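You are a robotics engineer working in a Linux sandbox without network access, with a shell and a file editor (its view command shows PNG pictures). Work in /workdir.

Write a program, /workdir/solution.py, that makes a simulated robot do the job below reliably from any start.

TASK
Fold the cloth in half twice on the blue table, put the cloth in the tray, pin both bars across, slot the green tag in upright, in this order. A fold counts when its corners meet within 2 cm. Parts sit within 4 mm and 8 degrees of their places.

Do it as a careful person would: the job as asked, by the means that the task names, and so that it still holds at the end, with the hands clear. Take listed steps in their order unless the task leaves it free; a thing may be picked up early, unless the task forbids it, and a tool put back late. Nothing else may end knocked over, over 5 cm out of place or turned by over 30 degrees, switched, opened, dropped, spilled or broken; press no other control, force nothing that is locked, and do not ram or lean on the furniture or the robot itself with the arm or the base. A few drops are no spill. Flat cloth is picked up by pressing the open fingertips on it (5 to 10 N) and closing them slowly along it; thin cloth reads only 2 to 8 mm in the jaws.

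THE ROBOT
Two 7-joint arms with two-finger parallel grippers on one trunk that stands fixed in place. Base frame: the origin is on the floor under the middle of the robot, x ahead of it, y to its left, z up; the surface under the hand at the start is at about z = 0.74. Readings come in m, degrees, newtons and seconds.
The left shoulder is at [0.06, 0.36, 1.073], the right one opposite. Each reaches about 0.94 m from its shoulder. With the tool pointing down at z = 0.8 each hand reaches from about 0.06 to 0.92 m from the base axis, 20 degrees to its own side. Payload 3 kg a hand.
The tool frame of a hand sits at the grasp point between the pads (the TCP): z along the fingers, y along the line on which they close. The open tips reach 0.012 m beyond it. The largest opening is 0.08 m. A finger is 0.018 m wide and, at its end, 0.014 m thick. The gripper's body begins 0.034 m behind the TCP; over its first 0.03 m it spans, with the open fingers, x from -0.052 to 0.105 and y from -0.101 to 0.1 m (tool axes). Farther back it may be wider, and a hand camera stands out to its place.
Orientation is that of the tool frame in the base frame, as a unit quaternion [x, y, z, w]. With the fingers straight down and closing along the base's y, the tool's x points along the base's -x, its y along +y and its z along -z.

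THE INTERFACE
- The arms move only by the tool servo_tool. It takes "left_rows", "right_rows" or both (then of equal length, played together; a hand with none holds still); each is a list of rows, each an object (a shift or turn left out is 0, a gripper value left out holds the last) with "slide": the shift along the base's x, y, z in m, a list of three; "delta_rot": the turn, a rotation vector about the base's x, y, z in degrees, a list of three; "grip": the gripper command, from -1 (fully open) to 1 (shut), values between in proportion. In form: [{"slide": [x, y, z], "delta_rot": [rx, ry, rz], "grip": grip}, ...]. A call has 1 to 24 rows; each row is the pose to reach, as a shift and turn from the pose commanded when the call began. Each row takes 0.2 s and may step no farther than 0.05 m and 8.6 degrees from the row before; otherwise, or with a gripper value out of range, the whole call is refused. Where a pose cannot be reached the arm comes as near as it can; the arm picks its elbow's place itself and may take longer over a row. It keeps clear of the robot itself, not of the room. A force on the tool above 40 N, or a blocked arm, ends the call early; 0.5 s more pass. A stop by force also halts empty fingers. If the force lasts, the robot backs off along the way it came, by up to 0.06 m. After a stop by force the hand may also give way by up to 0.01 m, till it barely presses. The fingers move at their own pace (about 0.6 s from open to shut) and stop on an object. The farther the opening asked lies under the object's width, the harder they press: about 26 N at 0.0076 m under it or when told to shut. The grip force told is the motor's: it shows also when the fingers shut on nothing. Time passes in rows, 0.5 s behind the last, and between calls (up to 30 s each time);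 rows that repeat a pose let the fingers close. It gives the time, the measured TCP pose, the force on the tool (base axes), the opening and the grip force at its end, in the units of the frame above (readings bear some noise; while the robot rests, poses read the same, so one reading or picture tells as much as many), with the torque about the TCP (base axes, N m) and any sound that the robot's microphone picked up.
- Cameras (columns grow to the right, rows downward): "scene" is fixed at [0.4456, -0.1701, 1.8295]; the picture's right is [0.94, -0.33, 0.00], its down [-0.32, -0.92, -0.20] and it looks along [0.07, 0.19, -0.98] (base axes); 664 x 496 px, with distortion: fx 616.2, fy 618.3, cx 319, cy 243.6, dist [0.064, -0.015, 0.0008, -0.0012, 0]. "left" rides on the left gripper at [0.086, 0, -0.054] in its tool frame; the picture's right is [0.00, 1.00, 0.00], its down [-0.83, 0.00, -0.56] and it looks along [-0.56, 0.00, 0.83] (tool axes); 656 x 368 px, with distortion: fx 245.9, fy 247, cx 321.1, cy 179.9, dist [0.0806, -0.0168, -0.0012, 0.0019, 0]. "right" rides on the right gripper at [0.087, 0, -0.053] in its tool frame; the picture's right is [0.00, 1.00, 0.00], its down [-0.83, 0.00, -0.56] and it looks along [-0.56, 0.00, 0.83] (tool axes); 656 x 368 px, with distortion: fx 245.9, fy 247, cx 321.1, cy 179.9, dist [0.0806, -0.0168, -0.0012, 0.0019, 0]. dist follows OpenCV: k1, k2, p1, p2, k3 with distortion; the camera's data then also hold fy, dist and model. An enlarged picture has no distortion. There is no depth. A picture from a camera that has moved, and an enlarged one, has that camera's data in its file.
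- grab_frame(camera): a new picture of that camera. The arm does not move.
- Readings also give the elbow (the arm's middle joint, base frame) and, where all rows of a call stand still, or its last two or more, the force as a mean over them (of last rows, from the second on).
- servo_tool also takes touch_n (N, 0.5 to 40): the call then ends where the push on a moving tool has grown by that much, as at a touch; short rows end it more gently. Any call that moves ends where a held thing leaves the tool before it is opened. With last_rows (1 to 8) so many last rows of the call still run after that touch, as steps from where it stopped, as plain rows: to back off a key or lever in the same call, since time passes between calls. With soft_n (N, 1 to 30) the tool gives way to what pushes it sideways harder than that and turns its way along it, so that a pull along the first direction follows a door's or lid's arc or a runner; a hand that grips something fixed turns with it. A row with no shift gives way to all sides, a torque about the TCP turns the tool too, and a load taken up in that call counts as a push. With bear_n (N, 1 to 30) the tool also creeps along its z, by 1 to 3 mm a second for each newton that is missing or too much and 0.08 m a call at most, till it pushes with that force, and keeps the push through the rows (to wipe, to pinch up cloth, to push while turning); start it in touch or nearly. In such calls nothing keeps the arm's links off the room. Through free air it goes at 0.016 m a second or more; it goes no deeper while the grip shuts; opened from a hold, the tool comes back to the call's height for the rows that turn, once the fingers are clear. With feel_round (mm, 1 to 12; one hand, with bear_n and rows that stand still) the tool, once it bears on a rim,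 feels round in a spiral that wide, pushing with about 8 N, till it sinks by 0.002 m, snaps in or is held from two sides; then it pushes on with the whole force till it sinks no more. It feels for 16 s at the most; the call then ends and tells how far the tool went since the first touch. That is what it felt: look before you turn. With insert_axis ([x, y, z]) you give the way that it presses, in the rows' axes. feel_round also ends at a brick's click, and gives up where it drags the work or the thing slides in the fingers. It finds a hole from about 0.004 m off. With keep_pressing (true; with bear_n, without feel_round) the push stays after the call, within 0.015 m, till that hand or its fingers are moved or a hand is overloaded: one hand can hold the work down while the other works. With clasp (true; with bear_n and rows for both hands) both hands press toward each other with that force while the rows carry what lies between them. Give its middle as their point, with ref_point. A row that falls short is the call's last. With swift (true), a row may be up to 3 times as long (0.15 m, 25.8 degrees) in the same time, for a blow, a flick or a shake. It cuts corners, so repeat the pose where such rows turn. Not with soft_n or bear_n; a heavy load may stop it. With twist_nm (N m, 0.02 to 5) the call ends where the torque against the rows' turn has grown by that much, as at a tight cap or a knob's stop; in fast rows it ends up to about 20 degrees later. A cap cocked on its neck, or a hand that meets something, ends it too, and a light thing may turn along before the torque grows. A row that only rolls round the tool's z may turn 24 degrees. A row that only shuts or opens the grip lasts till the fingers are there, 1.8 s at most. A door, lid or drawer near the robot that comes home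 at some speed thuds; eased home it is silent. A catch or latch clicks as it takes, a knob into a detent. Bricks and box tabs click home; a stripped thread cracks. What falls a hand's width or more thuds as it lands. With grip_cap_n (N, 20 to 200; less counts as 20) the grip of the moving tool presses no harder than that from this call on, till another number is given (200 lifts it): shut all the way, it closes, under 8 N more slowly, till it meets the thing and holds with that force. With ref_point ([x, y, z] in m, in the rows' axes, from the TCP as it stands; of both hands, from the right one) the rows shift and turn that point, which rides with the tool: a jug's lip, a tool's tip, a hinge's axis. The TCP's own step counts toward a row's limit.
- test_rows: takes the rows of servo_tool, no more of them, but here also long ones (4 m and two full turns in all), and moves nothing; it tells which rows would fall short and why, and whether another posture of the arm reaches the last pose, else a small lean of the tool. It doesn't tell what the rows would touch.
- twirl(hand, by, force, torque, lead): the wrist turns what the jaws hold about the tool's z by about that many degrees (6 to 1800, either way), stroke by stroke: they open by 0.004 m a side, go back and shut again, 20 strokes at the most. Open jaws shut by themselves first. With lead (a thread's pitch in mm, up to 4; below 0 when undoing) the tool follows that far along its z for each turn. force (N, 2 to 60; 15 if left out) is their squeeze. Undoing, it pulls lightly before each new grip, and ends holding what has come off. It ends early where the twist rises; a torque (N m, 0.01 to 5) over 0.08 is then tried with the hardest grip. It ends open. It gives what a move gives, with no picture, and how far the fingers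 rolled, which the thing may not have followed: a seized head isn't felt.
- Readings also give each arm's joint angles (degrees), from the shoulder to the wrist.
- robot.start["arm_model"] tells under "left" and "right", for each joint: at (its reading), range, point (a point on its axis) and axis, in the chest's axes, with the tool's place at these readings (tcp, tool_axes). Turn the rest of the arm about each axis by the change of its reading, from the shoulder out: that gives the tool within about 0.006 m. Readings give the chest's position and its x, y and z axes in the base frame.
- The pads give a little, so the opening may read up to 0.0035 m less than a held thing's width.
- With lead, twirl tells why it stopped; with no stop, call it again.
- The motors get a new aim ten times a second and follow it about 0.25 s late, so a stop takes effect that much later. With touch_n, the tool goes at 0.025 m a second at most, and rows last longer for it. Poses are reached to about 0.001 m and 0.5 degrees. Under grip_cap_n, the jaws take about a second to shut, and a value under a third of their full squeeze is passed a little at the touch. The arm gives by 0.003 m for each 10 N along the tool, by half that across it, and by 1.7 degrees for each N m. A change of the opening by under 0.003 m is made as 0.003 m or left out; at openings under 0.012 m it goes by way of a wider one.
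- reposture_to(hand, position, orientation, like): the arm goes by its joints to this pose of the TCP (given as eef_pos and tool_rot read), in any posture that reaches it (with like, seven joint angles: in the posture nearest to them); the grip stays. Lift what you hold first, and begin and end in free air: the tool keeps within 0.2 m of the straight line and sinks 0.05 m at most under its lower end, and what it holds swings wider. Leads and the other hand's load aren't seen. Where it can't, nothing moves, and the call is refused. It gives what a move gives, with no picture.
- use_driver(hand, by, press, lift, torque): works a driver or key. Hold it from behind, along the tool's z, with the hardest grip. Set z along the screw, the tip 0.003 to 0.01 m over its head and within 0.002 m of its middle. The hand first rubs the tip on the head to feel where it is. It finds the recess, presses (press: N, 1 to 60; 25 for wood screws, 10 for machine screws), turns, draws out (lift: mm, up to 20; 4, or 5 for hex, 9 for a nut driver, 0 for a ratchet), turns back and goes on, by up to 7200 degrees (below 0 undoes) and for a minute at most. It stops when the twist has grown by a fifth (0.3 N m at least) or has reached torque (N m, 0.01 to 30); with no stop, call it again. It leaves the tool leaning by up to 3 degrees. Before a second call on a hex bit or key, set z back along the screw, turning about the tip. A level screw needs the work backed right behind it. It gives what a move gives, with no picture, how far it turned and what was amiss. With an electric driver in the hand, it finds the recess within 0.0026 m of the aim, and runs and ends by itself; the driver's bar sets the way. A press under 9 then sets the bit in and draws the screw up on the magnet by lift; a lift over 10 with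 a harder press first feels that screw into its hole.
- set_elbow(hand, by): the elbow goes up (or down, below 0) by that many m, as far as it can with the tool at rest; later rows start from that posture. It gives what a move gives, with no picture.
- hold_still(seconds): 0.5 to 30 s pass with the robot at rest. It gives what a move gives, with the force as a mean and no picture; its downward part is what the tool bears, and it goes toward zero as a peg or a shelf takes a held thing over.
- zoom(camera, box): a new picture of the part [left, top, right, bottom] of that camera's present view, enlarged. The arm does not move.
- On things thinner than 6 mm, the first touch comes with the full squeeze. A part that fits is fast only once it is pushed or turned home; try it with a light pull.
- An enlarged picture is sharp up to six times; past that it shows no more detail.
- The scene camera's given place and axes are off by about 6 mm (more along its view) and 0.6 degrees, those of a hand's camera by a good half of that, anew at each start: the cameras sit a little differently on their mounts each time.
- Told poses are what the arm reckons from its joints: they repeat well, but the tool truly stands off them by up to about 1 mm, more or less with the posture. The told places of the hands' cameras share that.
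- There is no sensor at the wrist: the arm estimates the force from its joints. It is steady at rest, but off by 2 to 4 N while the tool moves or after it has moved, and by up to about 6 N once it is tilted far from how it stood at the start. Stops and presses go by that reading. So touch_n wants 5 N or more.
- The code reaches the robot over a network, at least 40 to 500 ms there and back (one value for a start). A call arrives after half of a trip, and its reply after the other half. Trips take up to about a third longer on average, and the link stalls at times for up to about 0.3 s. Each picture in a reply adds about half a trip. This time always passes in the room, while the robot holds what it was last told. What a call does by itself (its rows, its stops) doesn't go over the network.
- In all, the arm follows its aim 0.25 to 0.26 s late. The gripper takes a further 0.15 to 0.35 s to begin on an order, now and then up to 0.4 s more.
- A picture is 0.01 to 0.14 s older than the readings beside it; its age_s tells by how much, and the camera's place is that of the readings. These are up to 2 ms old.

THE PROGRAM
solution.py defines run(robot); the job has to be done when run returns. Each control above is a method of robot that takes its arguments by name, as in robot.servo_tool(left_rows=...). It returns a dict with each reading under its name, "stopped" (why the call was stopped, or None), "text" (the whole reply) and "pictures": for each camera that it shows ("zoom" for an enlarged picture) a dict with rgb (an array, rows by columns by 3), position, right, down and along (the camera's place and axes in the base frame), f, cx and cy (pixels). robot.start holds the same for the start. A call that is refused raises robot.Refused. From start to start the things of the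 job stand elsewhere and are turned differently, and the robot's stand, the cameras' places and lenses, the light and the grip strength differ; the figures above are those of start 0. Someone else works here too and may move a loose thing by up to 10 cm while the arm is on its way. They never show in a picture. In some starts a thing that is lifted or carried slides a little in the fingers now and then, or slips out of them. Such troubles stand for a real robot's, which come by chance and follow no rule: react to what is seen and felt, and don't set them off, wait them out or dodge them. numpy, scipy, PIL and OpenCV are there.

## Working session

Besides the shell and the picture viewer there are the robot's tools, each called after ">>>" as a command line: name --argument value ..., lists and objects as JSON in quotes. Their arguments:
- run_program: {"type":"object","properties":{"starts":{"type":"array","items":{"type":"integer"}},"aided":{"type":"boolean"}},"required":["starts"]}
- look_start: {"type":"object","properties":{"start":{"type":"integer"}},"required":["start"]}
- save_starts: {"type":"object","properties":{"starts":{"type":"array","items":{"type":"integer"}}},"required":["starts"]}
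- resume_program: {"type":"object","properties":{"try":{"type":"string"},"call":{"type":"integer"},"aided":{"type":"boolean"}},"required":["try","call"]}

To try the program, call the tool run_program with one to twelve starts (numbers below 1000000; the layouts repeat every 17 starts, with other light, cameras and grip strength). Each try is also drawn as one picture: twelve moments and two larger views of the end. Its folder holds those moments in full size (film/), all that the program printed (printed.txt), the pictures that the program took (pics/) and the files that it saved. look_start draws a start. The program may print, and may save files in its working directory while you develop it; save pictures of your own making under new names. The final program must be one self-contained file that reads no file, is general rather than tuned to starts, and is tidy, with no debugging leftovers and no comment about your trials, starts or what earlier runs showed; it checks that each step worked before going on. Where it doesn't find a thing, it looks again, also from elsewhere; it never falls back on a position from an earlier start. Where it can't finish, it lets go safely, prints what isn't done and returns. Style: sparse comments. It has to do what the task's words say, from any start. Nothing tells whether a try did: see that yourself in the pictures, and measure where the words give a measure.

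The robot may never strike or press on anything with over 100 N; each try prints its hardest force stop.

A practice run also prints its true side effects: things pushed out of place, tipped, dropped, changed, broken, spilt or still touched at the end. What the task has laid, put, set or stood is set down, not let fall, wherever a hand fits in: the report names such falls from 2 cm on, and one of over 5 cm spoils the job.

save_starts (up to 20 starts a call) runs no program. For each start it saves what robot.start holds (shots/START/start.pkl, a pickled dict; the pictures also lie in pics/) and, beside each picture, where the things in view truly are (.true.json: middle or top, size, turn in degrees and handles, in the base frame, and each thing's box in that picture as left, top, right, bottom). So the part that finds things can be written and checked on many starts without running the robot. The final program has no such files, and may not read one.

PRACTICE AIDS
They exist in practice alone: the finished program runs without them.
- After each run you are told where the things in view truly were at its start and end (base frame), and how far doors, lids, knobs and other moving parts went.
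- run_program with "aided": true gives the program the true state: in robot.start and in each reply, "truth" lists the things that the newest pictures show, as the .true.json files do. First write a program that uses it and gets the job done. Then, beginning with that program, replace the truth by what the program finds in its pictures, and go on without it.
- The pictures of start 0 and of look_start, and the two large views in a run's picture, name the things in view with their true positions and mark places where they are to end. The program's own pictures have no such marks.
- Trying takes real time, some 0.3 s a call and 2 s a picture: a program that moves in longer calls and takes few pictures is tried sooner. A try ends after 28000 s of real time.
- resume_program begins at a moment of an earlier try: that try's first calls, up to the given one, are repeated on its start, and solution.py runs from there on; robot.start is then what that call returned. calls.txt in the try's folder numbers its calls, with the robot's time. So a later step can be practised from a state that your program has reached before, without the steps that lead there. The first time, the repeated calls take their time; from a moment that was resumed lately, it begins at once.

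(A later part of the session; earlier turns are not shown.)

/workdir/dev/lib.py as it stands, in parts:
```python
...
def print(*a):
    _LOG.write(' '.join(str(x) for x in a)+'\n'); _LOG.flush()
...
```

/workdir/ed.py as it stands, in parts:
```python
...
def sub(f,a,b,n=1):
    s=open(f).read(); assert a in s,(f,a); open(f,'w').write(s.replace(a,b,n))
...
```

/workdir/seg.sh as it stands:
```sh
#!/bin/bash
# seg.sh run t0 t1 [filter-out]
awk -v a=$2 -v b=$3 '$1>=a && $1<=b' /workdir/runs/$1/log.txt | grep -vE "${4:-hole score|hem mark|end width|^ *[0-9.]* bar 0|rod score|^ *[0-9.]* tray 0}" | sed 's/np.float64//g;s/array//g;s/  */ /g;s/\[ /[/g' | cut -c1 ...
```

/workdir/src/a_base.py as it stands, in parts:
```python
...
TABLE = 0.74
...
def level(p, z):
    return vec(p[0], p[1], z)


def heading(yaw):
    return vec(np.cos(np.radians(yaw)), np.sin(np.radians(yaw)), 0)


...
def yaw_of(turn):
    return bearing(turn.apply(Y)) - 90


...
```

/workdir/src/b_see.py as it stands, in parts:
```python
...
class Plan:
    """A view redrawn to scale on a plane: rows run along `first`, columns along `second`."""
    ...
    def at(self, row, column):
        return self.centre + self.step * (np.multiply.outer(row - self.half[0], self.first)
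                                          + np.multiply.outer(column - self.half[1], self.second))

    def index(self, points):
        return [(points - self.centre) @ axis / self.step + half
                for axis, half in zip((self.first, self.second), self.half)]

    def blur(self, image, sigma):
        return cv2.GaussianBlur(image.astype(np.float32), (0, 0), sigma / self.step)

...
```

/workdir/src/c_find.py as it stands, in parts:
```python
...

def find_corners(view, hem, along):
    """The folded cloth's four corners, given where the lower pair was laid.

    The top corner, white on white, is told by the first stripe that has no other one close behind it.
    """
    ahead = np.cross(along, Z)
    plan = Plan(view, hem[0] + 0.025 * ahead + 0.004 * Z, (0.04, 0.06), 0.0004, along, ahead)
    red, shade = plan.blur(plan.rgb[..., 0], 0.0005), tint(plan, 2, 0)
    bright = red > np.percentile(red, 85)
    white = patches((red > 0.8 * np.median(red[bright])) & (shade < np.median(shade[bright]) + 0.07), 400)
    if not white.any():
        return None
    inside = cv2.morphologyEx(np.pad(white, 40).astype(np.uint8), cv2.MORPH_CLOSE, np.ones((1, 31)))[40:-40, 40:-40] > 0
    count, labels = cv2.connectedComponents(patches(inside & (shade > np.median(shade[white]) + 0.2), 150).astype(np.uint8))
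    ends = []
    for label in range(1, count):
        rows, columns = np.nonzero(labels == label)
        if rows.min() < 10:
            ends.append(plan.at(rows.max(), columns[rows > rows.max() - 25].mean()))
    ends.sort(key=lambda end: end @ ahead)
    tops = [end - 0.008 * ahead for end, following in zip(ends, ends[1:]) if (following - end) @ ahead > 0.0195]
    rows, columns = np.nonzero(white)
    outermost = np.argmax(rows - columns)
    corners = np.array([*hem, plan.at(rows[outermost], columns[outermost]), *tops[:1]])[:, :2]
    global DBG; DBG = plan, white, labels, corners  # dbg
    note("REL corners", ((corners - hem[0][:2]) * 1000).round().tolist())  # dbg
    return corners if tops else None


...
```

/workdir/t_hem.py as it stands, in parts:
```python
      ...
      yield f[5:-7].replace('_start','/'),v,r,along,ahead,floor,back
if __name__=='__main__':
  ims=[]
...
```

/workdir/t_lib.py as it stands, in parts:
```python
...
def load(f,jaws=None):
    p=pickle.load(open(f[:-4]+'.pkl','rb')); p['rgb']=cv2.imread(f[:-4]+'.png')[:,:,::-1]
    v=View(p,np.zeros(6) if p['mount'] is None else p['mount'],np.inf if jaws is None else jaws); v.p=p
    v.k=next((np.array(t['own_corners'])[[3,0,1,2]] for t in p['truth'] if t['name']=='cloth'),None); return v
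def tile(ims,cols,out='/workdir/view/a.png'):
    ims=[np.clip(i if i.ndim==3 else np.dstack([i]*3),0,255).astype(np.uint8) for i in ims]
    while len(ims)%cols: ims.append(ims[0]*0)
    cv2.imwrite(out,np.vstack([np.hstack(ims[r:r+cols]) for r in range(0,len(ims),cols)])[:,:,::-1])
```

```bash
cd /workdir; ls runs | tail -42 | tr '\n' ' '; cat > t_pairs.py <<'E'
import sys,glob,re,numpy as np
for pre in sys.argv[1:]:
  for d in sorted(glob.glob('runs/%s*'%pre)):
    out=[];dr=None;miss=None
    try: L=open(d+'/log.txt').read().split('\n')
    except: continue
    for l in L:
        if 'REL draped' in l: dr=re.findall(r'[LR] \[([^\]]*)\]',l); dr=' '.join('%s,%s'%tuple(x.replace('.','').split()[:2]) for x in dr)
        if 'strip miss' in l: miss=l.split('[')[1].split(']')[0].split()[1]
        m=re.search(r'REL C +x(.*)\| u(.*)\| L(.*)\| GAP',l)
        if m:
            x,u,h=[np.array(g.split(),int) for g in m.groups()]
            out.append('%d/%d b(%d,%d) f(%d,%d)'%(h[2],h[1],h[1]-h[0],u[1]-u[0],h[2]-h[3],u[2]-u[3]))
            if len(out)==1: out[0]='[%s m%s] '%(dr,miss)+out[0]
    if out: print(d[5:],' | '.join(out[:3]))
E
python3 t_pairs.py 096 097 098 099 100; grep -h "REL sag" runs/100*/log.txt | awk '{printf "%s ",$4}'
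```

```text
096_start55 096_start57 096_start58 096_start59 096_start60 096_start61 096_start65 096_start66 097_start70 097_start71 097_start72 097_start76 097_start77 097_start78 097_start79 097_start82 098_start0 098_start1 098_start10 098_start11 098_start12 098_start13 098_start3 098_start4 098_start5 098_start6 098_start7 098_start9 099_start0 099_start1 099_start12 099_start5 099_start6 099_start7 100_start85 100_start87 100_start88 100_start89 100_start92 100_start93 100_start94 100_start95 096_start51 [4,9 -3,8 m2.2] 178/152 b(13,1) f(-2,-14) | 179/154 b(20,-10) f(-15,3)
096_start52 [4,12 -2,10 m-3.8] 193/136 b(18,-1) f(-8,-8)
096_start53 [3,10 -3,9 m1.9] 178/151 b(16,-4) f(-4,-12)
096_start54 [3,13 2,12 m-1.9] 178/152 b(16,-4) f(-7,-11) | 180/153 b(18,-5) f(-9,-5)
096_start55 [3,9 -4,8 m0.6] 176/152 b(16,0) f(-4,-13)
096_start57 [4,10 -3,8 m-0.6] 178/151 b(17,-4) f(-4,-13) | 178/152 b(21,-10) f(-16,3) | 178/152 b(21,-10) f(-16,4)
096_start58 [4,9 -3,8 m2.2] 178/153 b(16,-1) f(-4,-14) | 164/166 b(16,-8) f(-11,-6) | 165/168 b(20,-13) f(-14,0)
096_start59 [3,10 -2,9 m-3.6] 178/151 b(19,-3) f(-4,-11) | 178/152 b(18,-4) f(-8,-9)
096_start60 [2,10 -3,9 m-0.7] 178/153 b(19,-8) f(-5,-9) | 179/153 b(19,-11) f(-13,2) | 167/170 b(21,-15) f(-14,4)
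096_start61 [4,9 -3,8 m-2.6] 178/152 b(21,-8) f(-5,-10) | 178/152 b(19,-12) f(-13,0)
096_start65 [7,8 -3,8 m-1.2] 177/150 b(19,-5) f(-5,-10) | 178/151 b(20,-9) f(-15,4) | 179/152 b(21,-8) f(-16,7)
096_start66 [4,9 -3,9 m0.6] 177/150 b(19,-5) f(-5,-10) | 177/150 b(18,-6) f(-11,-1)
097_start70 [3,10 -2,10 m1.6] 195/139 b(17,-10) f(-10,-8) | 208/123 b(18,-11) f(-14,0) | 208/123 b(20,-14) f(-15,-1)
097_start72 [4,9 -4,8 m0.2] 193/137 b(21,-6) f(-5,-11) | 206/118 b(14,-1) f(-6,-10) | 236/91 b(17,3) f(-11,3)
097_start76 [3,11 -2,10 m0.9] 193/136 b(19,-5) f(-7,-9)
097_start79 [4,10 -4,9 m0.9] 193/134 b(18,-6) f(-6,-12) | 192/136 b(19,-8) f(-14,2) | 208/121 b(23,-7) f(-17,12)
097_start82 [1,10 -2,9 m3.9] 194/138 b(17,-7) f(-7,-11) | 195/139 b(20,-9) f(-14,-1) | 209/122 b(23,-13) f(-16,4)
100_start85 [2,7 1,1 m2.1] 192/138 b(11,13) f(-2,0) | 194/140 b(18,3) f(-5,10)
100_start87 [0,7 -2,4 m-3.2] 208/122 b(17,4) f(-3,-3) | 253/76 b(25,3) f(-1,21) | 254/254 b(17,30) f(0,9)
100_start88 [0,8 -2,3 m-0.6] 193/138 b(13,2) f(0,-12) | 192/136 b(17,-2) f(-10,-4)
100_start89 [25,14 0,-3 m4.5] 194/137 b(6,18) f(1,0) | 192/137 b(6,16) f(-1,6) | 195/138 b(6,18) f(1,0)
100_start93 [2,8 -2,7 m2.9] 194/139 b(9,0) f(-2,-18) | 209/123 b(11,-1) f(-2,-16) | 209/123 b(16,-8) f(-6,-15)
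100_start94 [-1,7 0,1 m-4.] 209/122 b(12,4) f(0,-11) | 223/108 b(18,1) f(-7,4) | 238/91 b(21,2) f(-14,26)
100_start95 [2,7 -2,5 m-2.5] 191/134 b(11,2) f(-1,-13) | 207/120 b(9,2) f(-2,-14) | 206/119 b(9,-1) f(-5,-12)
17.0 1.0 2.5 -0.5 -5.0 0.0 2.5 0.0 -1.5 0.0 1.0 2.0 3.0 6.0 0.5 18.0 0.5 -0.5 21.0 1.5 11.5 1.5 1.5 2.0 2.0 0.0 -5.0 0.5 1.5 1.5 1.5 1.5 1.5 -3.0 -1.5 1.0 
```

```bash
cd /workdir; W=150 ./seg.sh 100_start92 36 90 | head -50
```

```text
 39.9 mv l [504. 85.7 859.5] w80.1 F[-1 0 -2] J[10 18 21 131 -18 36 -42] | r [514.8 -214.4 859.5] w80.1 F[-1 1 0] J[39 12 -19 141 -2 29 -71] 
 39.9 pic 008_l
 39.9 pic 009_r
 39.9 ERR ends [([0.7, 0.1]), None]
 41.4 mv l [505.1 86.1 920.4] w80.1 F[0 -2 -2] J[9 10 24 130 -12 44 -47] 
 45.2 mv l [420.1 503.3 1050. ] w80.1 F[0 -1 -1] J[-23 -27 1 149 0 58 -22] 
 46.0 mv r [514.5 -213.7 879.9] w80.1 F[-1 -1 -3] J[39 8 -20 141 -3 32 -70] 
 49.2 mv r [465.4 -63.7 1078.3] w80.1 F[0 -1 -4] J[46 -4 -11 121 4 70 33] 
 49.2 pic 010_r
 53.4 mv l [505. 86.5 860.7] w80.1 F[0 0 -2] J[10 18 22 130 -18 37 -42] | r [515.1 -214.3 859.6] w80.1 F[-3 -1 -2] J[38 12 -19 141 -2 30 -71] 
 53.4 pic 011_l
 53.4 pic 012_r
 53.4 ERR ends [([0.5, -0.4]), None]
 55.2 mv l [504.7 86.7 919.2] w80.1 F[0 0 -3] J[8 11 24 130 -12 44 -47] 
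 58.3 mv l [419.6 504.6 1050.5] w80.1 F[0 0 -2] J[-24 -27 2 149 1 58 -22] 
 59.1 mv r [514.9 -214.4 880.1] w80.1 F[-3 -2 -4] J[38 8 -19 141 -4 33 -70] 
 62.3 mv r [465.4 -63.4 1078.3] w80.1 F[0 -1 -2] J[45 -4 -10 121 4 70 34] 
 62.3 pic 013_r
 65.9 mv l [504.6 85. 859.4] w80.1 F[0 0 -2] J[7 19 25 130 -20 37 -40] | r [515.1 -214. 859.8] w80.1 F[-2 -1 -1] J[38 12 -18 141 -2 30 -71] 
 65.9 pic 014_l
 65.9 pic 015_r
 65.9 ERR ends [([0.5, -0.4]), None]
 67.5 mv l [504.8 85.8 920.1] w80.1 F[-1 0 -2] J[5 11 28 130 -13 44 -46] 
 71.2 mv l [420.8 503.2 1050.2] w80.1 F[0 -1 0] J[-25 -27 4 149 2 58 -23] 
 72.0 mv r [515. -214.3 879.8] w80.1 F[-2 1 -2] J[38 8 -19 141 -4 33 -70] 
 75.2 mv r [464.8 -63.9 1078.8] w80.1 F[-1 0 -3] J[45 -4 -10 121 4 70 33] 
 75.2 pic 016_r
 79.5 mv l [504.3 85.5 859.6] w80.1 F[1 0 -1] J[8 19 24 130 -20 37 -41] | r [515.1 -213.9 859.5] w80.1 F[-2 0 -1] J[37 12 -18 141 -2 30 -71] 
 79.5 pic 017_l
 79.5 pic 018_r
 79.5 ERR ends [([0.7, -0.9]), None]
 81.0 mv l [504.1 86.8 920.2] w80.1 F[0 -1 -2] J[5 11 27 130 -13 44 -46] 
 84.0 mv l [419.9 503.7 1050.3] w80.1 F[1 -1 -2] J[-26 -27 4 149 2 58 -24] 
 84.8 mv r [515.1 -213.9 879.8] w80.1 F[-1 -1 -1] J[37 8 -18 141 -4 33 -70] 
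 88.0 mv r [465. -64.2 1079.2] w80.1 F[-2 -2 -2] J[45 -4 -10 121 4 70 34] 
 88.0 pic 019_r
 88.0 CRASH ^^^^^^^^^^^^^^^^^^^ | File "solution.py", line 811, in attempt | return step() | File "solution.py", line 1111, in fold_lengthwise | self.
```

```bash
cd /workdir; cat t_lib.py; cat mont.py; cat t_hem2.py; grep -B2 "BACK" runs/100*/log.txt | grep -E "pic" | sed 's/log.txt-.*pic //' | tr '\n' ' '; ls runs/100_start88 | head -80 | tr '\n' ' '
```

```text
import os,pickle,sys,glob
src="".join(open('/workdir/src/'+f).read() for f in ('a_base.py','b_see.py','c_find.py'))
def note(*a): pass
exec(src)
np.set_printoptions(precision=1,suppress=True,linewidth=200)
def load(f,jaws=None):
    p=pickle.load(open(f[:-4]+'.pkl','rb')); p['rgb']=cv2.imread(f[:-4]+'.png')[:,:,::-1]
    v=View(p,np.zeros(6) if p['mount'] is None else p['mount'],np.inf if jaws is None else jaws); v.p=p
    v.k=next((np.array(t['own_corners'])[[3,0,1,2]] for t in p['truth'] if t['name']=='cloth'),None); return v
def tile(ims,cols,out='/workdir/view/a.png'):
    ims=[np.clip(i if i.ndim==3 else np.dstack([i]*3),0,255).astype(np.uint8) for i in ims]
    while len(ims)%cols: ims.append(ims[0]*0)
    cv2.imwrite(out,np.vstack([np.hstack(ims[r:r+cols]) for r in range(0,len(ims),cols)])[:,:,::-1])
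import sys,cv2,numpy as np,os
out=sys.argv[1]; cols=int(sys.argv[2]); fs=sys.argv[3:]
W=int(os.environ.get('W',1600))//cols
ims=[cv2.imread(f) for f in fs]
ims=[cv2.resize(i,(W,i.shape[0]*W//i.shape[1]),interpolation=cv2.INTER_AREA) for i in ims]
rows=[]
for k in range(0,len(ims),cols):
    H=max(i.shape[0] for i in ims[k:k+cols]); row=np.zeros((H,W*cols,3),np.uint8)
    for j,(f,i) in enumerate(zip(fs[k:k+cols],ims[k:k+cols])):
        row[:i.shape[0],j*W:(j+1)*W]=i
        cv2.putText(row,f[-34:-4],(j*W+4,14),0,0.45,(0,0,255),1)
    rows.append(row)
cv2.imwrite(out,np.vstack(rows))
__name__='x'
exec(open('t_hem.py').read())
M=[]
def note(*a): M.append(a[-1])
ims=[];E=[]
for name,v,r,along,ahead,floor,back in hovers(sys.argv[1:]):
    near=level(r+EDGE*along+0.005*ahead,floor+0.001)
    try: c=find_hem(v,near,along)
    except Mishap: print(name,'FAIL'); continue
    e=np.array([(c[0]-v.k[3]),(c[1]-v.k[2])])@np.array([ahead,along]).T*1000; E.append(e.ravel())
    if np.abs(e).max()>3.5: print(name,e.round().ravel(),M[-1])
print(len(E),np.median(E,0),np.round(sorted(M),2))
runs/100_start85/031_lz runs/100_start85/040_lz runs/100_start87/026_lz runs/100_start87/034_lz runs/100_start88/024_lz runs/100_start88/033_lz runs/100_start89/030_lz runs/100_start89/039_lz runs/100_start89/047_lz runs/100_start89/055_lz runs/100_start89/064_lz runs/100_start93/026_lz runs/100_start93/035_lz runs/100_start93/044_lz runs/100_start94/026_lz runs/100_start94/034_lz runs/100_start94/041_lz runs/100_start95/024_lz runs/100_start95/033_lz runs/100_start95/041_lz 001_s.pkl 001_s.png 002_l.pkl 002_l.png 003_l.pkl 003_l.png 004_l.pkl 004_l.png 005_r.pkl 005_r.png 006_r.pkl 006_r.png 007_r.pkl 007_r.png 008_l.pkl 008_l.png 009_r.pkl 009_r.png 010_r.pkl 010_r.png 011_r.pkl 011_r.png 012_r.pkl 012_r.png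 013_l.pkl 013_l.png 014_r.pkl 014_r.png 015_r.pkl 015_r.png 016_l.pkl 016_l.png 017_r.pkl 017_r.png 018_r.pkl 018_r.png 019_l.pkl 019_l.png 020_lz.pkl 020_lz.png 021_lz.pkl 021_lz.png 022_lz.pkl 022_lz.png 023_lz.pkl 023_lz.png 024_lz.pkl 024_lz.png 025_lz.pkl 025_lz.png 026_l.pkl 026_l.png 027_l.pkl 027_l.png 028_lz.pkl 028_lz.png 029_lz.pkl 029_lz.png 030_lz.pkl 030_lz.png 031_l.pkl 031_l.png 032_lz.pkl 032_lz.png 033_lz.pkl 033_lz.png 034_lz.pkl 034_lz.png 035_lz.pkl 035_lz.png 036_r.pkl 036_r.png 037_r.pkl 037_r.png 038_l.pkl 038_l.png 039_r.pkl 039_r.png 040_r.pkl 040_r.png 
```

```bash
cd /workdir; cat > t_back.py <<'E'
exec(open('/workdir/t_lib.py').read())
import re
def backs(pres):
    for pre in pres:
      for d in sorted(glob.glob('/workdir/runs/%s*'%pre)):
        L=open(d+'/log.txt').read().split('\n')
        for i,l in enumerate(L):
            if ' BACK ' in l:
                pic=[x for x in L[:i] if ' pic ' in x and 'lz' in x][-1].split()[-1]
                v=load(d+'/'+pic+'.png'); r,q=v.p['poses']['right']; c=yaw_of(q)
                floor=float(l.split()[-1]); hem=np.array(eval(re.findall(r'\[\[.*?\]\]',l)[-1]))
                if v.k is None: continue
                yield d[-7:]+' '+pic,v,r,heading(c),heading(c-90),floor,hem
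if __name__=='__main__':
    ims=[]
    for name,v,r,along,ahead,floor,hem in backs(sys.argv[1:]):
        pl=Plan(v,level(hem.mean(0),floor+0.001),(0.04,0.045),0.0003,along,ahead)
        im=np.ascontiguousarray(np.clip(pl.rgb*pl.seen[...,None],0,255).astype(np.uint8))
        for k,c in zip(v.k,((255,0,0),(255,255,0),(0,255,0),(255,0,255))):
            p=v.eye+(k-v.eye)*(floor+0.001-v.eye[2])/(k[2]-v.eye[2]); a,b=pl.index(p); cv2.circle(im,(int(b),int(a)),3,c,-1)
        cv2.putText(im,name,(3,12),0,0.4,(255,0,0),1); ims.append(im)
    tile(ims[:20],5)
E
python3 t_back.py 100
```

```text
(no output)
```

View /workdir/view/a.png

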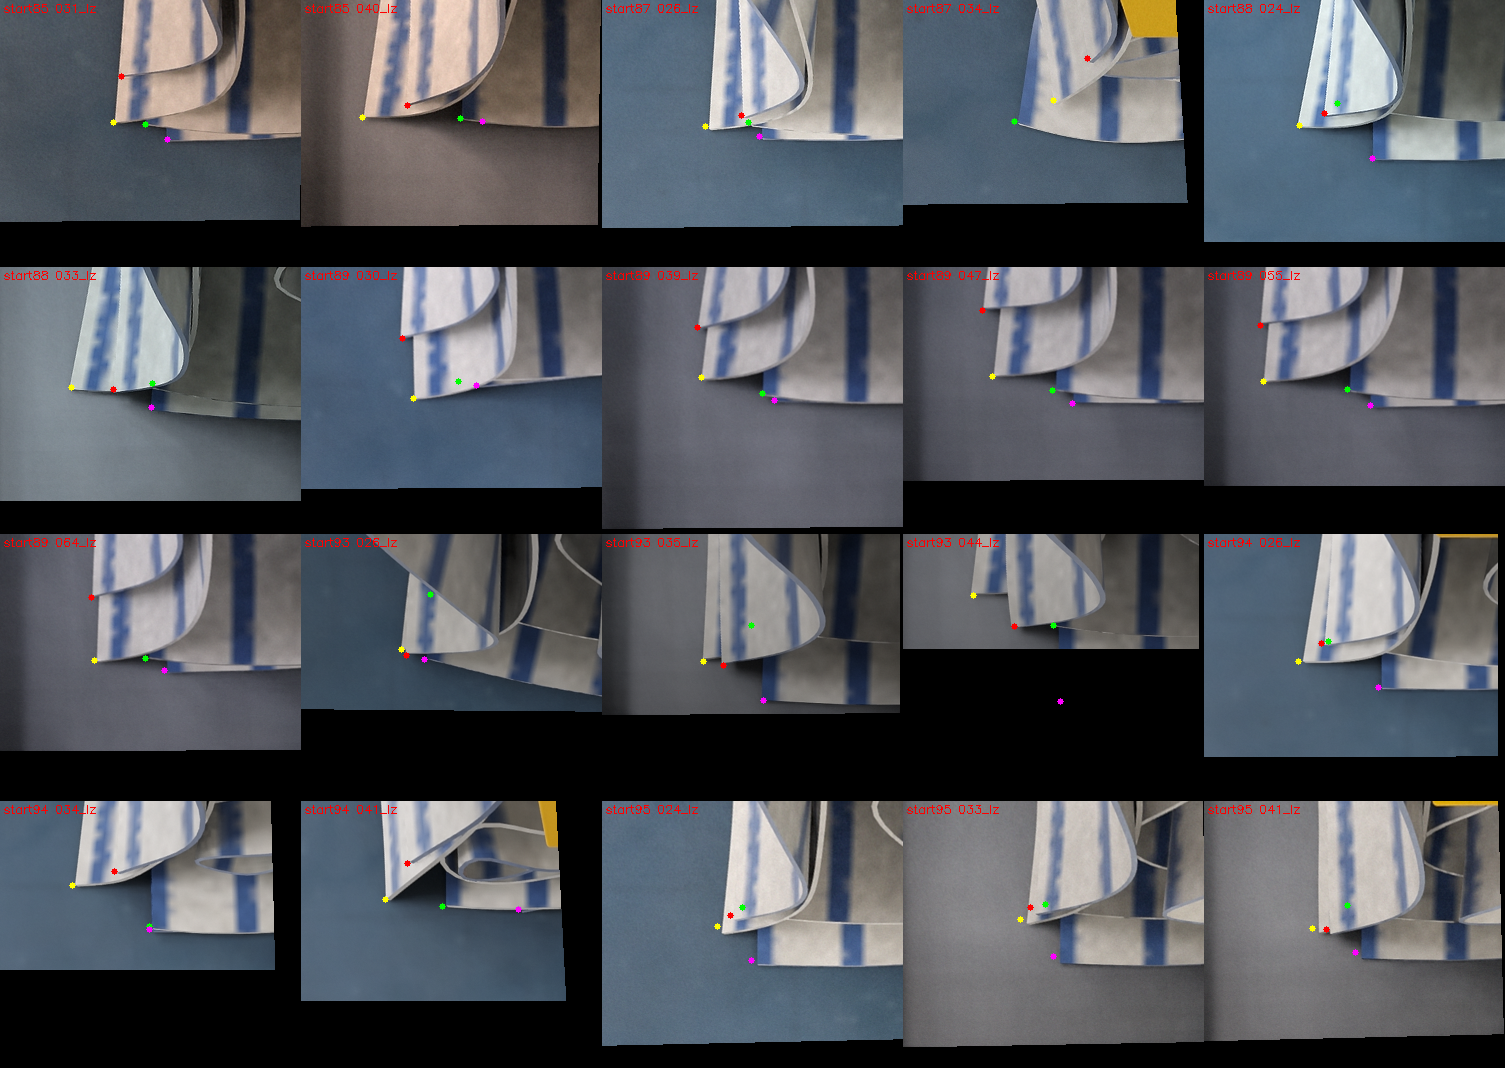

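```bash
cd /workdir; W=1300 python3 mont.py view/b.png 2 runs/100_start92/008_l.png runs/100_start92/009_r.png; W=170 ./seg.sh 100_start85 520 745 " mv | pic |hole score|tray 0|ERR tray"
```

```text
 522.4 seat [-2.7 3.15 16.5 ]
 527.9 seat [2.4 -2.55 16. ]
 533.4 seat [2.9 3.45 16.5 ]
 539.1 seat [-4.4 0.25 17. ]
 543.9 seat [5.3 0.25 24.7 ]
 549.4 seat [-4.5 -3.05 17.4 ]
 554.6 seat [-5.5 3.35 17.2 ]
 559.6 seat [4.5 -2.25 25.1 ]
 564.9 seat [5.4 3.05 18.4 ]
 568.2 MISHAP slot_tag the tag did not go into its pocket
 593.8 fallen size [67. 48.]
 596.1 fallen size [101. 34.]
 596.1 REL tag (([0.49, -0.1 , 0.81]), -89.52649194126506) False [([0.497, -0.099, 0.775], -90.0, 0)]
 606.3 MISHAP slot_tag stopped in row 3 (left hand): the held thing left the tool; the commanded pose is now the measured one
 625.2 fallen size [68. 45.]
 627.4 fallen size [102. 34.]
 627.4 REL tag (([0.43, -0.09, 0.81]), -89.05304855322657) False [([0.431, -0.091, 0.775], -89.0, 0)]
 638.1 MISHAP slot_tag stopped in row 4 (left hand): the held thing left the tool; the commanded pose is now the measured one
 656.4 fallen size [67. 49.]
 658.7 fallen size [102. 34.]
 658.7 REL tag (([0.42, -0.04, 0.81]), -91.43209618416469) False [([0.426, -0.037, 0.775], -91.0, 0)]
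 672.0 HELD green tag [0.3 0.1 -27.9] yaw 0.3 tilt 0 [0.779, 0.849]
 677.3 seat [0.31 -0.04 4.5 ]
 683.9 seat [-1.59 -0.04 4.6 ]
 688.0 seat [3.81 0.26 35.7 ]
 691.2 seat [0.01 -3.74 35.5 ]
 694.4 seat [0.31 3.06 34.9 ]
 699.6 seat [-2.59 -1.94 4.8 ]
 703.9 seat [-2.39 2.46 34.7 ]
 707.8 seat [3.41 -2.94 36.1 ]
 711.0 seat [2.81 3.26 35.9 ]
 714.2 seat [-5.29 -0.44 35.5 ]
 717.4 seat [6.11 0.36 35.5 ]
 720.5 seat [-6.39 -3.54 35.3 ]
 723.6 seat [-5.69 3.36 35. ]
 726.8 seat [5.81 -2.64 35.1 ]
 730.0 seat [6.21 2.96 35. ]
 733.4 MISHAP slot_tag the tag did not go into its pocket
 742.0 CRASH ^^^^^^^^^^^^^^^^^^^^^^^^^^^^^^^^^^^^^^^^^^^^^^^^^^^^^^^^^^^ | File "solution.py", line 221, in steps | note("STEP", name, "call", robot.n); step() | ~~~~^^ |
```

View /workdir/view/b.png

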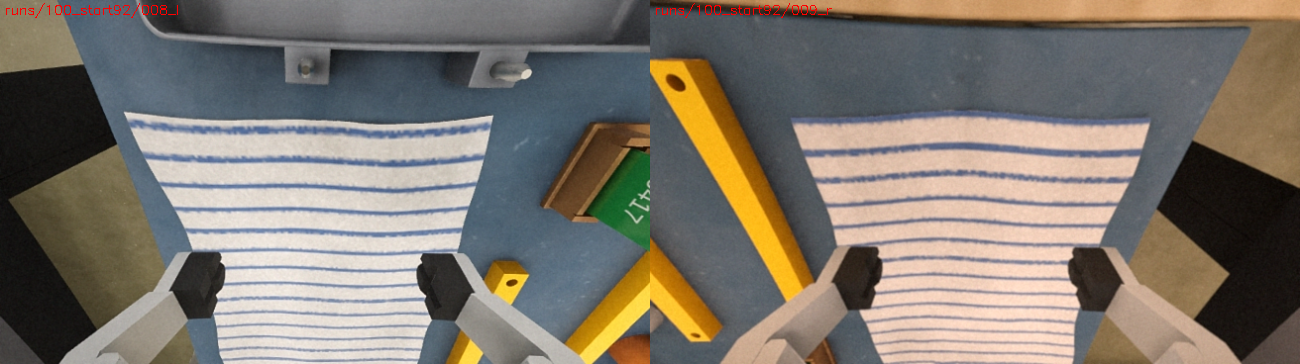

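```bash
cd /workdir; W=170 ./seg.sh 100_start85 480 523 " pic |hole score|tray 0|ERR tray" | sed 's/J\[.*\]//' | tail -22; cat > t_wb.py <<'E'
exec(open('/workdir/t_lib.py').read())
R=[]
for d in sorted(glob.glob('/workdir/runs/09[5-8]*')+glob.glob('/workdir/runs/100*')):
    for f in ('001_s','004_l','007_r'):
        try: v=load(d+'/'+f+'.png')
        except Exception: continue
        if v.k is None: continue
        pl=Plan(v,level(v.k.mean(0),TABLE),(0.08,0.1),0.002)
        px=pl.rgb[pl.seen]; w=np.median(px[px[:,1]>np.median(px[:,1])],0)
        R.append((w[0]/w[1],w[2]/w[1],w[1],f[-1]=='s'))
R=np.array(R); np.set_printoptions(precision=3)
for s in (0,1): print(s,(R[:,3]==s).sum(),np.percentile(R[R[:,3]==s,:3],[0,5,50,95,100],axis=0).T)
E
python3 t_wb.py
```

```text
 500.4 mv r [411.5 212.9 817.9] w3.3 F[0 1 2]  STOP stopped in row 2 (right hand): the force on the tool changed by as much as was a
 500.4 seat [2.5 -0.65 15.9 ]
 501.2 mv r [412.2 213.1 840.8] w3.3 F[-1 2 -2]  
 502.1 mv r [409. 211.4 842.7] w3.3 F[0 3 -1]  
 504.9 mv r [410. 210.9 818.2] w3.3 F[-2 3 1]  STOP stopped in row 11 (right hand): the force on the tool changed by as much as was 
 506.1 mv r [409.6 210.9 818.1] w3.3 F[-1 4 -1]  STOP stopped in row 3 (right hand): the force on the tool changed by as much as was a
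 506.1 seat [0.6 -2.65 16.1 ]
 506.9 mv r [409. 209.4 841.4] w3.3 F[0 2 0]  
 507.8 mv r [409.9 216.1 842.3] w3.3 F[0 -2 0]  
 510.5 mv r [409.3 217. 818.4] w3.3 F[0 0 1]  STOP stopped in row 11 (right hand): the force on the tool changed by as much as was 
 511.5 mv r [409.4 217.1 818.4] w3.3 F[-1 1 1]  STOP stopped in row 2 (right hand): the force on the tool changed by as much as was a
 511.5 seat [0.4 3.55 16.4 ]
 512.3 mv r [409.1 216.8 840.6] w3.3 F[0 0 -1]  
 513.2 mv r [406. 212.1 843.8] w3.3 F[-2 5 0]  
 515.9 mv r [406.1 211.3 818.1] w3.3 F[-1 3 1]  STOP stopped in row 11 (right hand): the force on the tool changed by as much as was 
 517.0 mv r [406.1 211.1 818.2] w3.3 F[-1 4 1]  STOP stopped in row 3 (right hand): the force on the tool changed by as much as was a
 517.0 seat [-2.9 -2.45 16.2 ]
 517.8 mv r [406.3 209.6 841.9] w3.3 F[0 2 -1]  
 518.8 mv r [405.3 215.8 841.1] w3.3 F[1 -1 0]  
 521.3 mv r [406.2 216.6 818.5] w3.3 F[-2 0 2]  STOP stopped in row 10 (right hand): the force on the tool changed by as much as was 
 522.4 mv r [406.3 216.7 818.5] w3.3 F[-2 0 2]  STOP stopped in row 3 (right hand): the force on the tool changed by as much as was a
 522.4 seat [-2.7 3.15 16.5 ]
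0 77 [[  0.9     0.966   1.019   1.069   1.156]
 [  0.908   0.934   0.977   1.026   1.055]
 [189.727 198.656 223.989 254.239 255.049]]
1 36 [[  0.944   0.967   1.009   1.043   1.047]
 [  0.932   0.953   0.984   1.027   1.051]
 [206.863 211.874 234.519 253.007 255.061]]
```

```bash
cd /workdir; W=170 ./seg.sh 100_start85 465 501 " pic |hole score|tray 0|ERR tray" | sed 's/J\[.*\]//' | tail -16; grep -h "HELD green" runs/09[5-7]*/log.txt runs/100*/log.txt | cut -c8-90
```

```text
 484.7 mv r [409.1 214.4 841.8] w3.3 F[1 3 2]  
 484.7 HELD green tag [0.6 0.1 -38.8] yaw -0.4 tilt 1 [0.768, 0.839]
 485.6 mv r [409.3 214. 842. ] w3.3 F[1 5 1]  
 488.4 mv r [409.6 213.5 817.8] w3.3 F[-2 1 1]  STOP stopped in row 11 (right hand): the force on the tool changed by as much as was 
 489.4 mv r [409.2 213.4 817.8] w3.3 F[-1 2 2]  STOP stopped in row 3 (right hand): the force on the tool changed by as much as was a
 489.4 seat [0.2 -0.15 15.8 ]
 490.2 mv r [409. 212.3 841. ] w3.3 F[-2 2 -3]  
 491.1 mv r [406.3 213.8 842.2] w3.3 F[0 0 -1]  
 493.9 mv r [406.5 214.1 817.8] w3.3 F[1 2 1]  STOP stopped in row 11 (right hand): the force on the tool changed by as much as was 
 495.1 mv r [406.6 213.9 817.8] w3.3 F[3 3 1]  STOP stopped in row 3 (right hand): the force on the tool changed by as much as was a
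 495.1 seat [-2.4 0.35 15.8 ]
 495.8 mv r [405.4 213.8 841. ] w3.3 F[-1 2 0]  
 496.8 mv r [411.6 214. 842.2] w3.3 F[-4 2 0]  
 499.4 mv r [411.6 212.8 817.9] w3.3 F[0 1 2]  STOP stopped in row 11 (right hand): the force on the tool changed by as much as was 
 500.4 mv r [411.5 212.9 817.9] w3.3 F[0 1 2]  STOP stopped in row 2 (right hand): the force on the tool changed by as much as was a
 500.4 seat [2.5 -0.65 15.9 ]
HELD green tag [  0.   -0.1 -23.6] yaw -0.2 tilt 0 [0.783, 0.853]
HELD green tag [ -0.6   0.3 -23.4] yaw -0.2 tilt 0 [0.784, 0.854]
HELD green tag [  0.5  -0.3 -22.3] yaw 0.2 tilt 1 [0.784, 0.855]
HELD green tag [  1.    0.1 -19.6] yaw 0.3 tilt 0 [0.784, 0.854]
HELD green tag [  0.8  -0.1 -22.8] yaw 0.3 tilt 0 [0.784, 0.854]
HELD green tag [ -0.5  -0.6 -23.4] yaw 0.1 tilt 1 [0.784, 0.854]
HELD green tag [  1.4   0.7 -23.4] yaw 0.1 tilt 0 [0.784, 0.854]
HELD green tag [  0.6   0.1 -38.8] yaw -0.4 tilt 1 [0.768, 0.839]
HELD green tag [  0.3   0.1 -27.9] yaw 0.3 tilt 0 [0.779, 0.849]
HELD green tag [  0.4  -1.  -23.8] yaw -0.3 tilt 0 [0.783, 0.853]
HELD green tag [  1.2  -0.8 -24.6] yaw 0.1 tilt 1 [0.782, 0.852]
```

```bash
cd /workdir; ls shots | tr '\n' ' '; ls runs/100_start92/pics | head -5; cat > t_wb.py <<'E'
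exec(open('/workdir/t_lib.py').read())
import json
np.set_printoptions(precision=3)
E=[]
for d in sorted(glob.glob('/workdir/runs/09[5-8]*')+glob.glob('/workdir/runs/100*')):
    for f,cam in (('001_s','scene'),('004_l','left'),('007_r','right')):
        try: v=load(d+'/'+f+'.png'); s=cv2.imread(d+'/pics/000_%s.png'%cam)[:,:,::-1].reshape(-1,3).astype(float)
        except Exception as e: continue
        if v.k is None: continue
        pl=Plan(v,level(v.k.mean(0),TABLE),(0.08,0.1),0.002)
        px=pl.rgb[pl.seen]; w=np.median(px[px[:,1]>np.median(px[:,1])],0); w=w/w[1]
        g=np.median(s[s[:,2]>=np.percentile(s[:,2],97)],0); g=g/g[1]
        E.append(np.r_[w[[0,2]],(w/g)[[0,2]]])
E=np.array(E); print(len(E)); print(np.percentile(E,[0,5,50,95,100],axis=0).T)
E
python3 t_wb.py
```

```text
0 1 10 11 12 13 14 15 16 2 3 4 5 6 7 8 9 000_left.json
000_left.png
000_right.json
000_right.png
000_scene.json
113
[[0.9   0.965 1.014 1.06  1.156]
 [0.908 0.939 0.981 1.026 1.055]
 [0.975 0.994 1.    1.02  1.073]
 [0.932 0.973 0.998 1.008 1.034]]
```

```bash
cd /workdir; cp -r src src_bak8; cat ed.py; python3 - <<'E'
from ed import *
sub(F,'''def find_corners(''','''def find_upper_hem(view, near, along):
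    """The rear corner of the leg that is laid last, which shows white against the floor."""
    plan = Plan(view, near, (0.035, 0.04), 0.0004, along, np.cross(along, Z))
    red = plan.blur(plan.rgb[..., 0], 0.0005)
    floor, white = np.median(red[-40:, :100]), np.percentile(red, 95)
    cloth = cv2.morphologyEx(((red > 0.55 * floor + 0.45 * white) & plan.seen).astype(np.uint8), cv2.MORPH_OPEN, np.ones((3, 3)))
    _, labels, stats, _ = cv2.connectedComponentsWithStats(cv2.morphologyEx(cloth, cv2.MORPH_CLOSE, np.ones((1, 21))))
    if white < 1.25 * floor or len(stats) < 2:
        return None
    rows, columns = np.nonzero(labels == 1 + stats[1:, cv2.CC_STAT_AREA].argmax())
    corner = np.argmax(0.35 * rows - columns)
    return plan.at(rows[corner], columns[corner]) if columns[corner] > 5 else None


def find_corners(''')
E
cat > t_back2.py <<'E'
__name__='x'
exec(open('t_back.py').read())
for name,v,r,along,ahead,floor,hem in backs(sys.argv[1:]):
    c=find_upper_hem(v,level(hem.mean(0)-0.012*ahead,floor+0.002),along)
    print(name,None if c is None else [((c-k)@np.array([ahead,along]).T*1000).round() for k in v.k[[1,0]]],round((v.k[1][2]-floor)*1000))
E
python3 t_back2.py 100
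```

```text
import re
def sub(f,a,b,n=1):
    s=open(f).read(); assert a in s,(f,a); open(f,'w').write(s.replace(a,b,n))
def method(f,name,new):
    s=open(f).read(); m=re.search(r'    def %s\(self.*?(?=\n    def |\n    # |\Z)'%name,s,re.S); assert m,name
    new=new.strip('\n')
    open(f,'w').write(s[:m.start()]+new+'\n'+s[m.end():] if new else s[:m.start()]+s[m.end()+1:])
def func(f,name,new):
    s=open(f).read(); m=re.search(r'^def %s\(.*?(?=\n\n\S|\Z)'%name,s,re.S|re.M); assert m,name
    new=new.strip('\n')
    open(f,'w').write(s[:m.start()]+new+'\n'+s[m.end():] if new else s[:m.start()]+s[m.end()+2:])
B,S,F,A,J,D=['/workdir/src/'+f for f in ('a_base.py','b_see.py','c_find.py','d_arms.py','e_job.py','dbg.py')]
start85 031_lz [array([ 1., -0.]), array([-2., 13.])] 1
start85 040_lz [array([ 1., -0.]), array([-14.,   2.])] 1
start87 026_lz [array([1., 1.]), array([-11.,   3.])] 1
start87 034_lz [array([-7.,  7.]), array([-22.,  10.])] 4
start88 024_lz [array([0., 0.]), array([-9.,  2.])] 1
start88 033_lz [array([-0.,  0.]), array([-14.,  -2.])] 1
start89 030_lz [array([ 1., -1.]), array([ 4., 17.])] 1
start89 039_lz [array([0., 1.]), array([ 1., 16.])] 1
start89 047_lz [array([ 1., -1.]), array([ 4., 19.])] 1
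start89 055_lz [array([ 0., -1.]), array([ 1., 16.])] 1
start89 064_lz [array([1., 0.]), array([ 2., 19.])] 1
start93 026_lz [array([ 0., -0.]), array([-2., -2.])] 1
start93 035_lz [array([-17.,  -9.]), array([-24., -11.])] 1
start93 044_lz [array([-18.,  12.]), array([-31.,   2.])] 1
start94 026_lz [array([2., 0.]), array([-6.,  4.])] 1
start94 034_lz [array([ 1., -0.]), array([-14.,   2.])] 1
start94 041_lz [array([ 0., -1.]), array([-13.,   2.])] 1
start95 024_lz [array([1., 2.]), array([-4.,  4.])] 1
start95 033_lz [array([2., 1.]), array([-2.,  3.])] 1
start95 041_lz [array([2., 1.]), array([-3., -0.])] 1
```

```bash
cd /workdir; cat > t_x.py <<'E'
__name__='x'
exec(open('t_back.py').read())
ims=[]
for name,v,r,along,ahead,floor,hem in backs(['100_start93','100_start88']):
    plan=Plan(v,level(hem.mean(0)-0.012*ahead,floor+0.002),(0.035,0.04),0.0004,along,ahead)
    red=plan.blur(plan.rgb[...,0],0.0005); print(name,np.median(red[-40:,:100]),np.percentile(red,95),red[70,::8].round())
    ims.append(plan.rgb*plan.seen[...,None])
tile(ims,5)
E
python3 t_x.py
```

```text
start93 026_lz 61.43804 135.85234 [ 58.  59.  61.  61.  59.  58.  57.  57.  56.  55.  54.  53. 165. 149.  76. 170. 173. 175. 174. 120. 159. 112.  96.  25.  26.  97.]
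start93 035_lz 40.05601 158.7514 [ 42.  47.  44.  45.  56.  77.  91.  94.  95.  98.  99.  97. 148. 119. 151.  74. 149. 160. 161. 154. 100. 136.  75.  67.  66.  54.]
start93 044_lz 42.27529 155.37721 [ 41.  46.  71.  90.  94.  95.  98. 100. 101. 103. 102. 100.  99.  93.  87.  80.  69.  43.  53. 123. 124. 121. 111. 116. 110.  43.]
start88 024_lz 81.8029 213.12434 [ 87.  88.  87.  87.  87.  87.  87.  86.  87.  88.  87.  87. 217. 107. 219. 137. 212. 213. 188.  97. 130.  94.  92.  26.  28. 107.]
start88 033_lz 120.8161 191.89485 [ 49.  59. 101. 116. 120. 126. 132. 132. 130. 155. 188.  69. 125. 197. 129. 137. 195. 201. 192.  99.  71.  67.  67.  69.  60.  19.]
```

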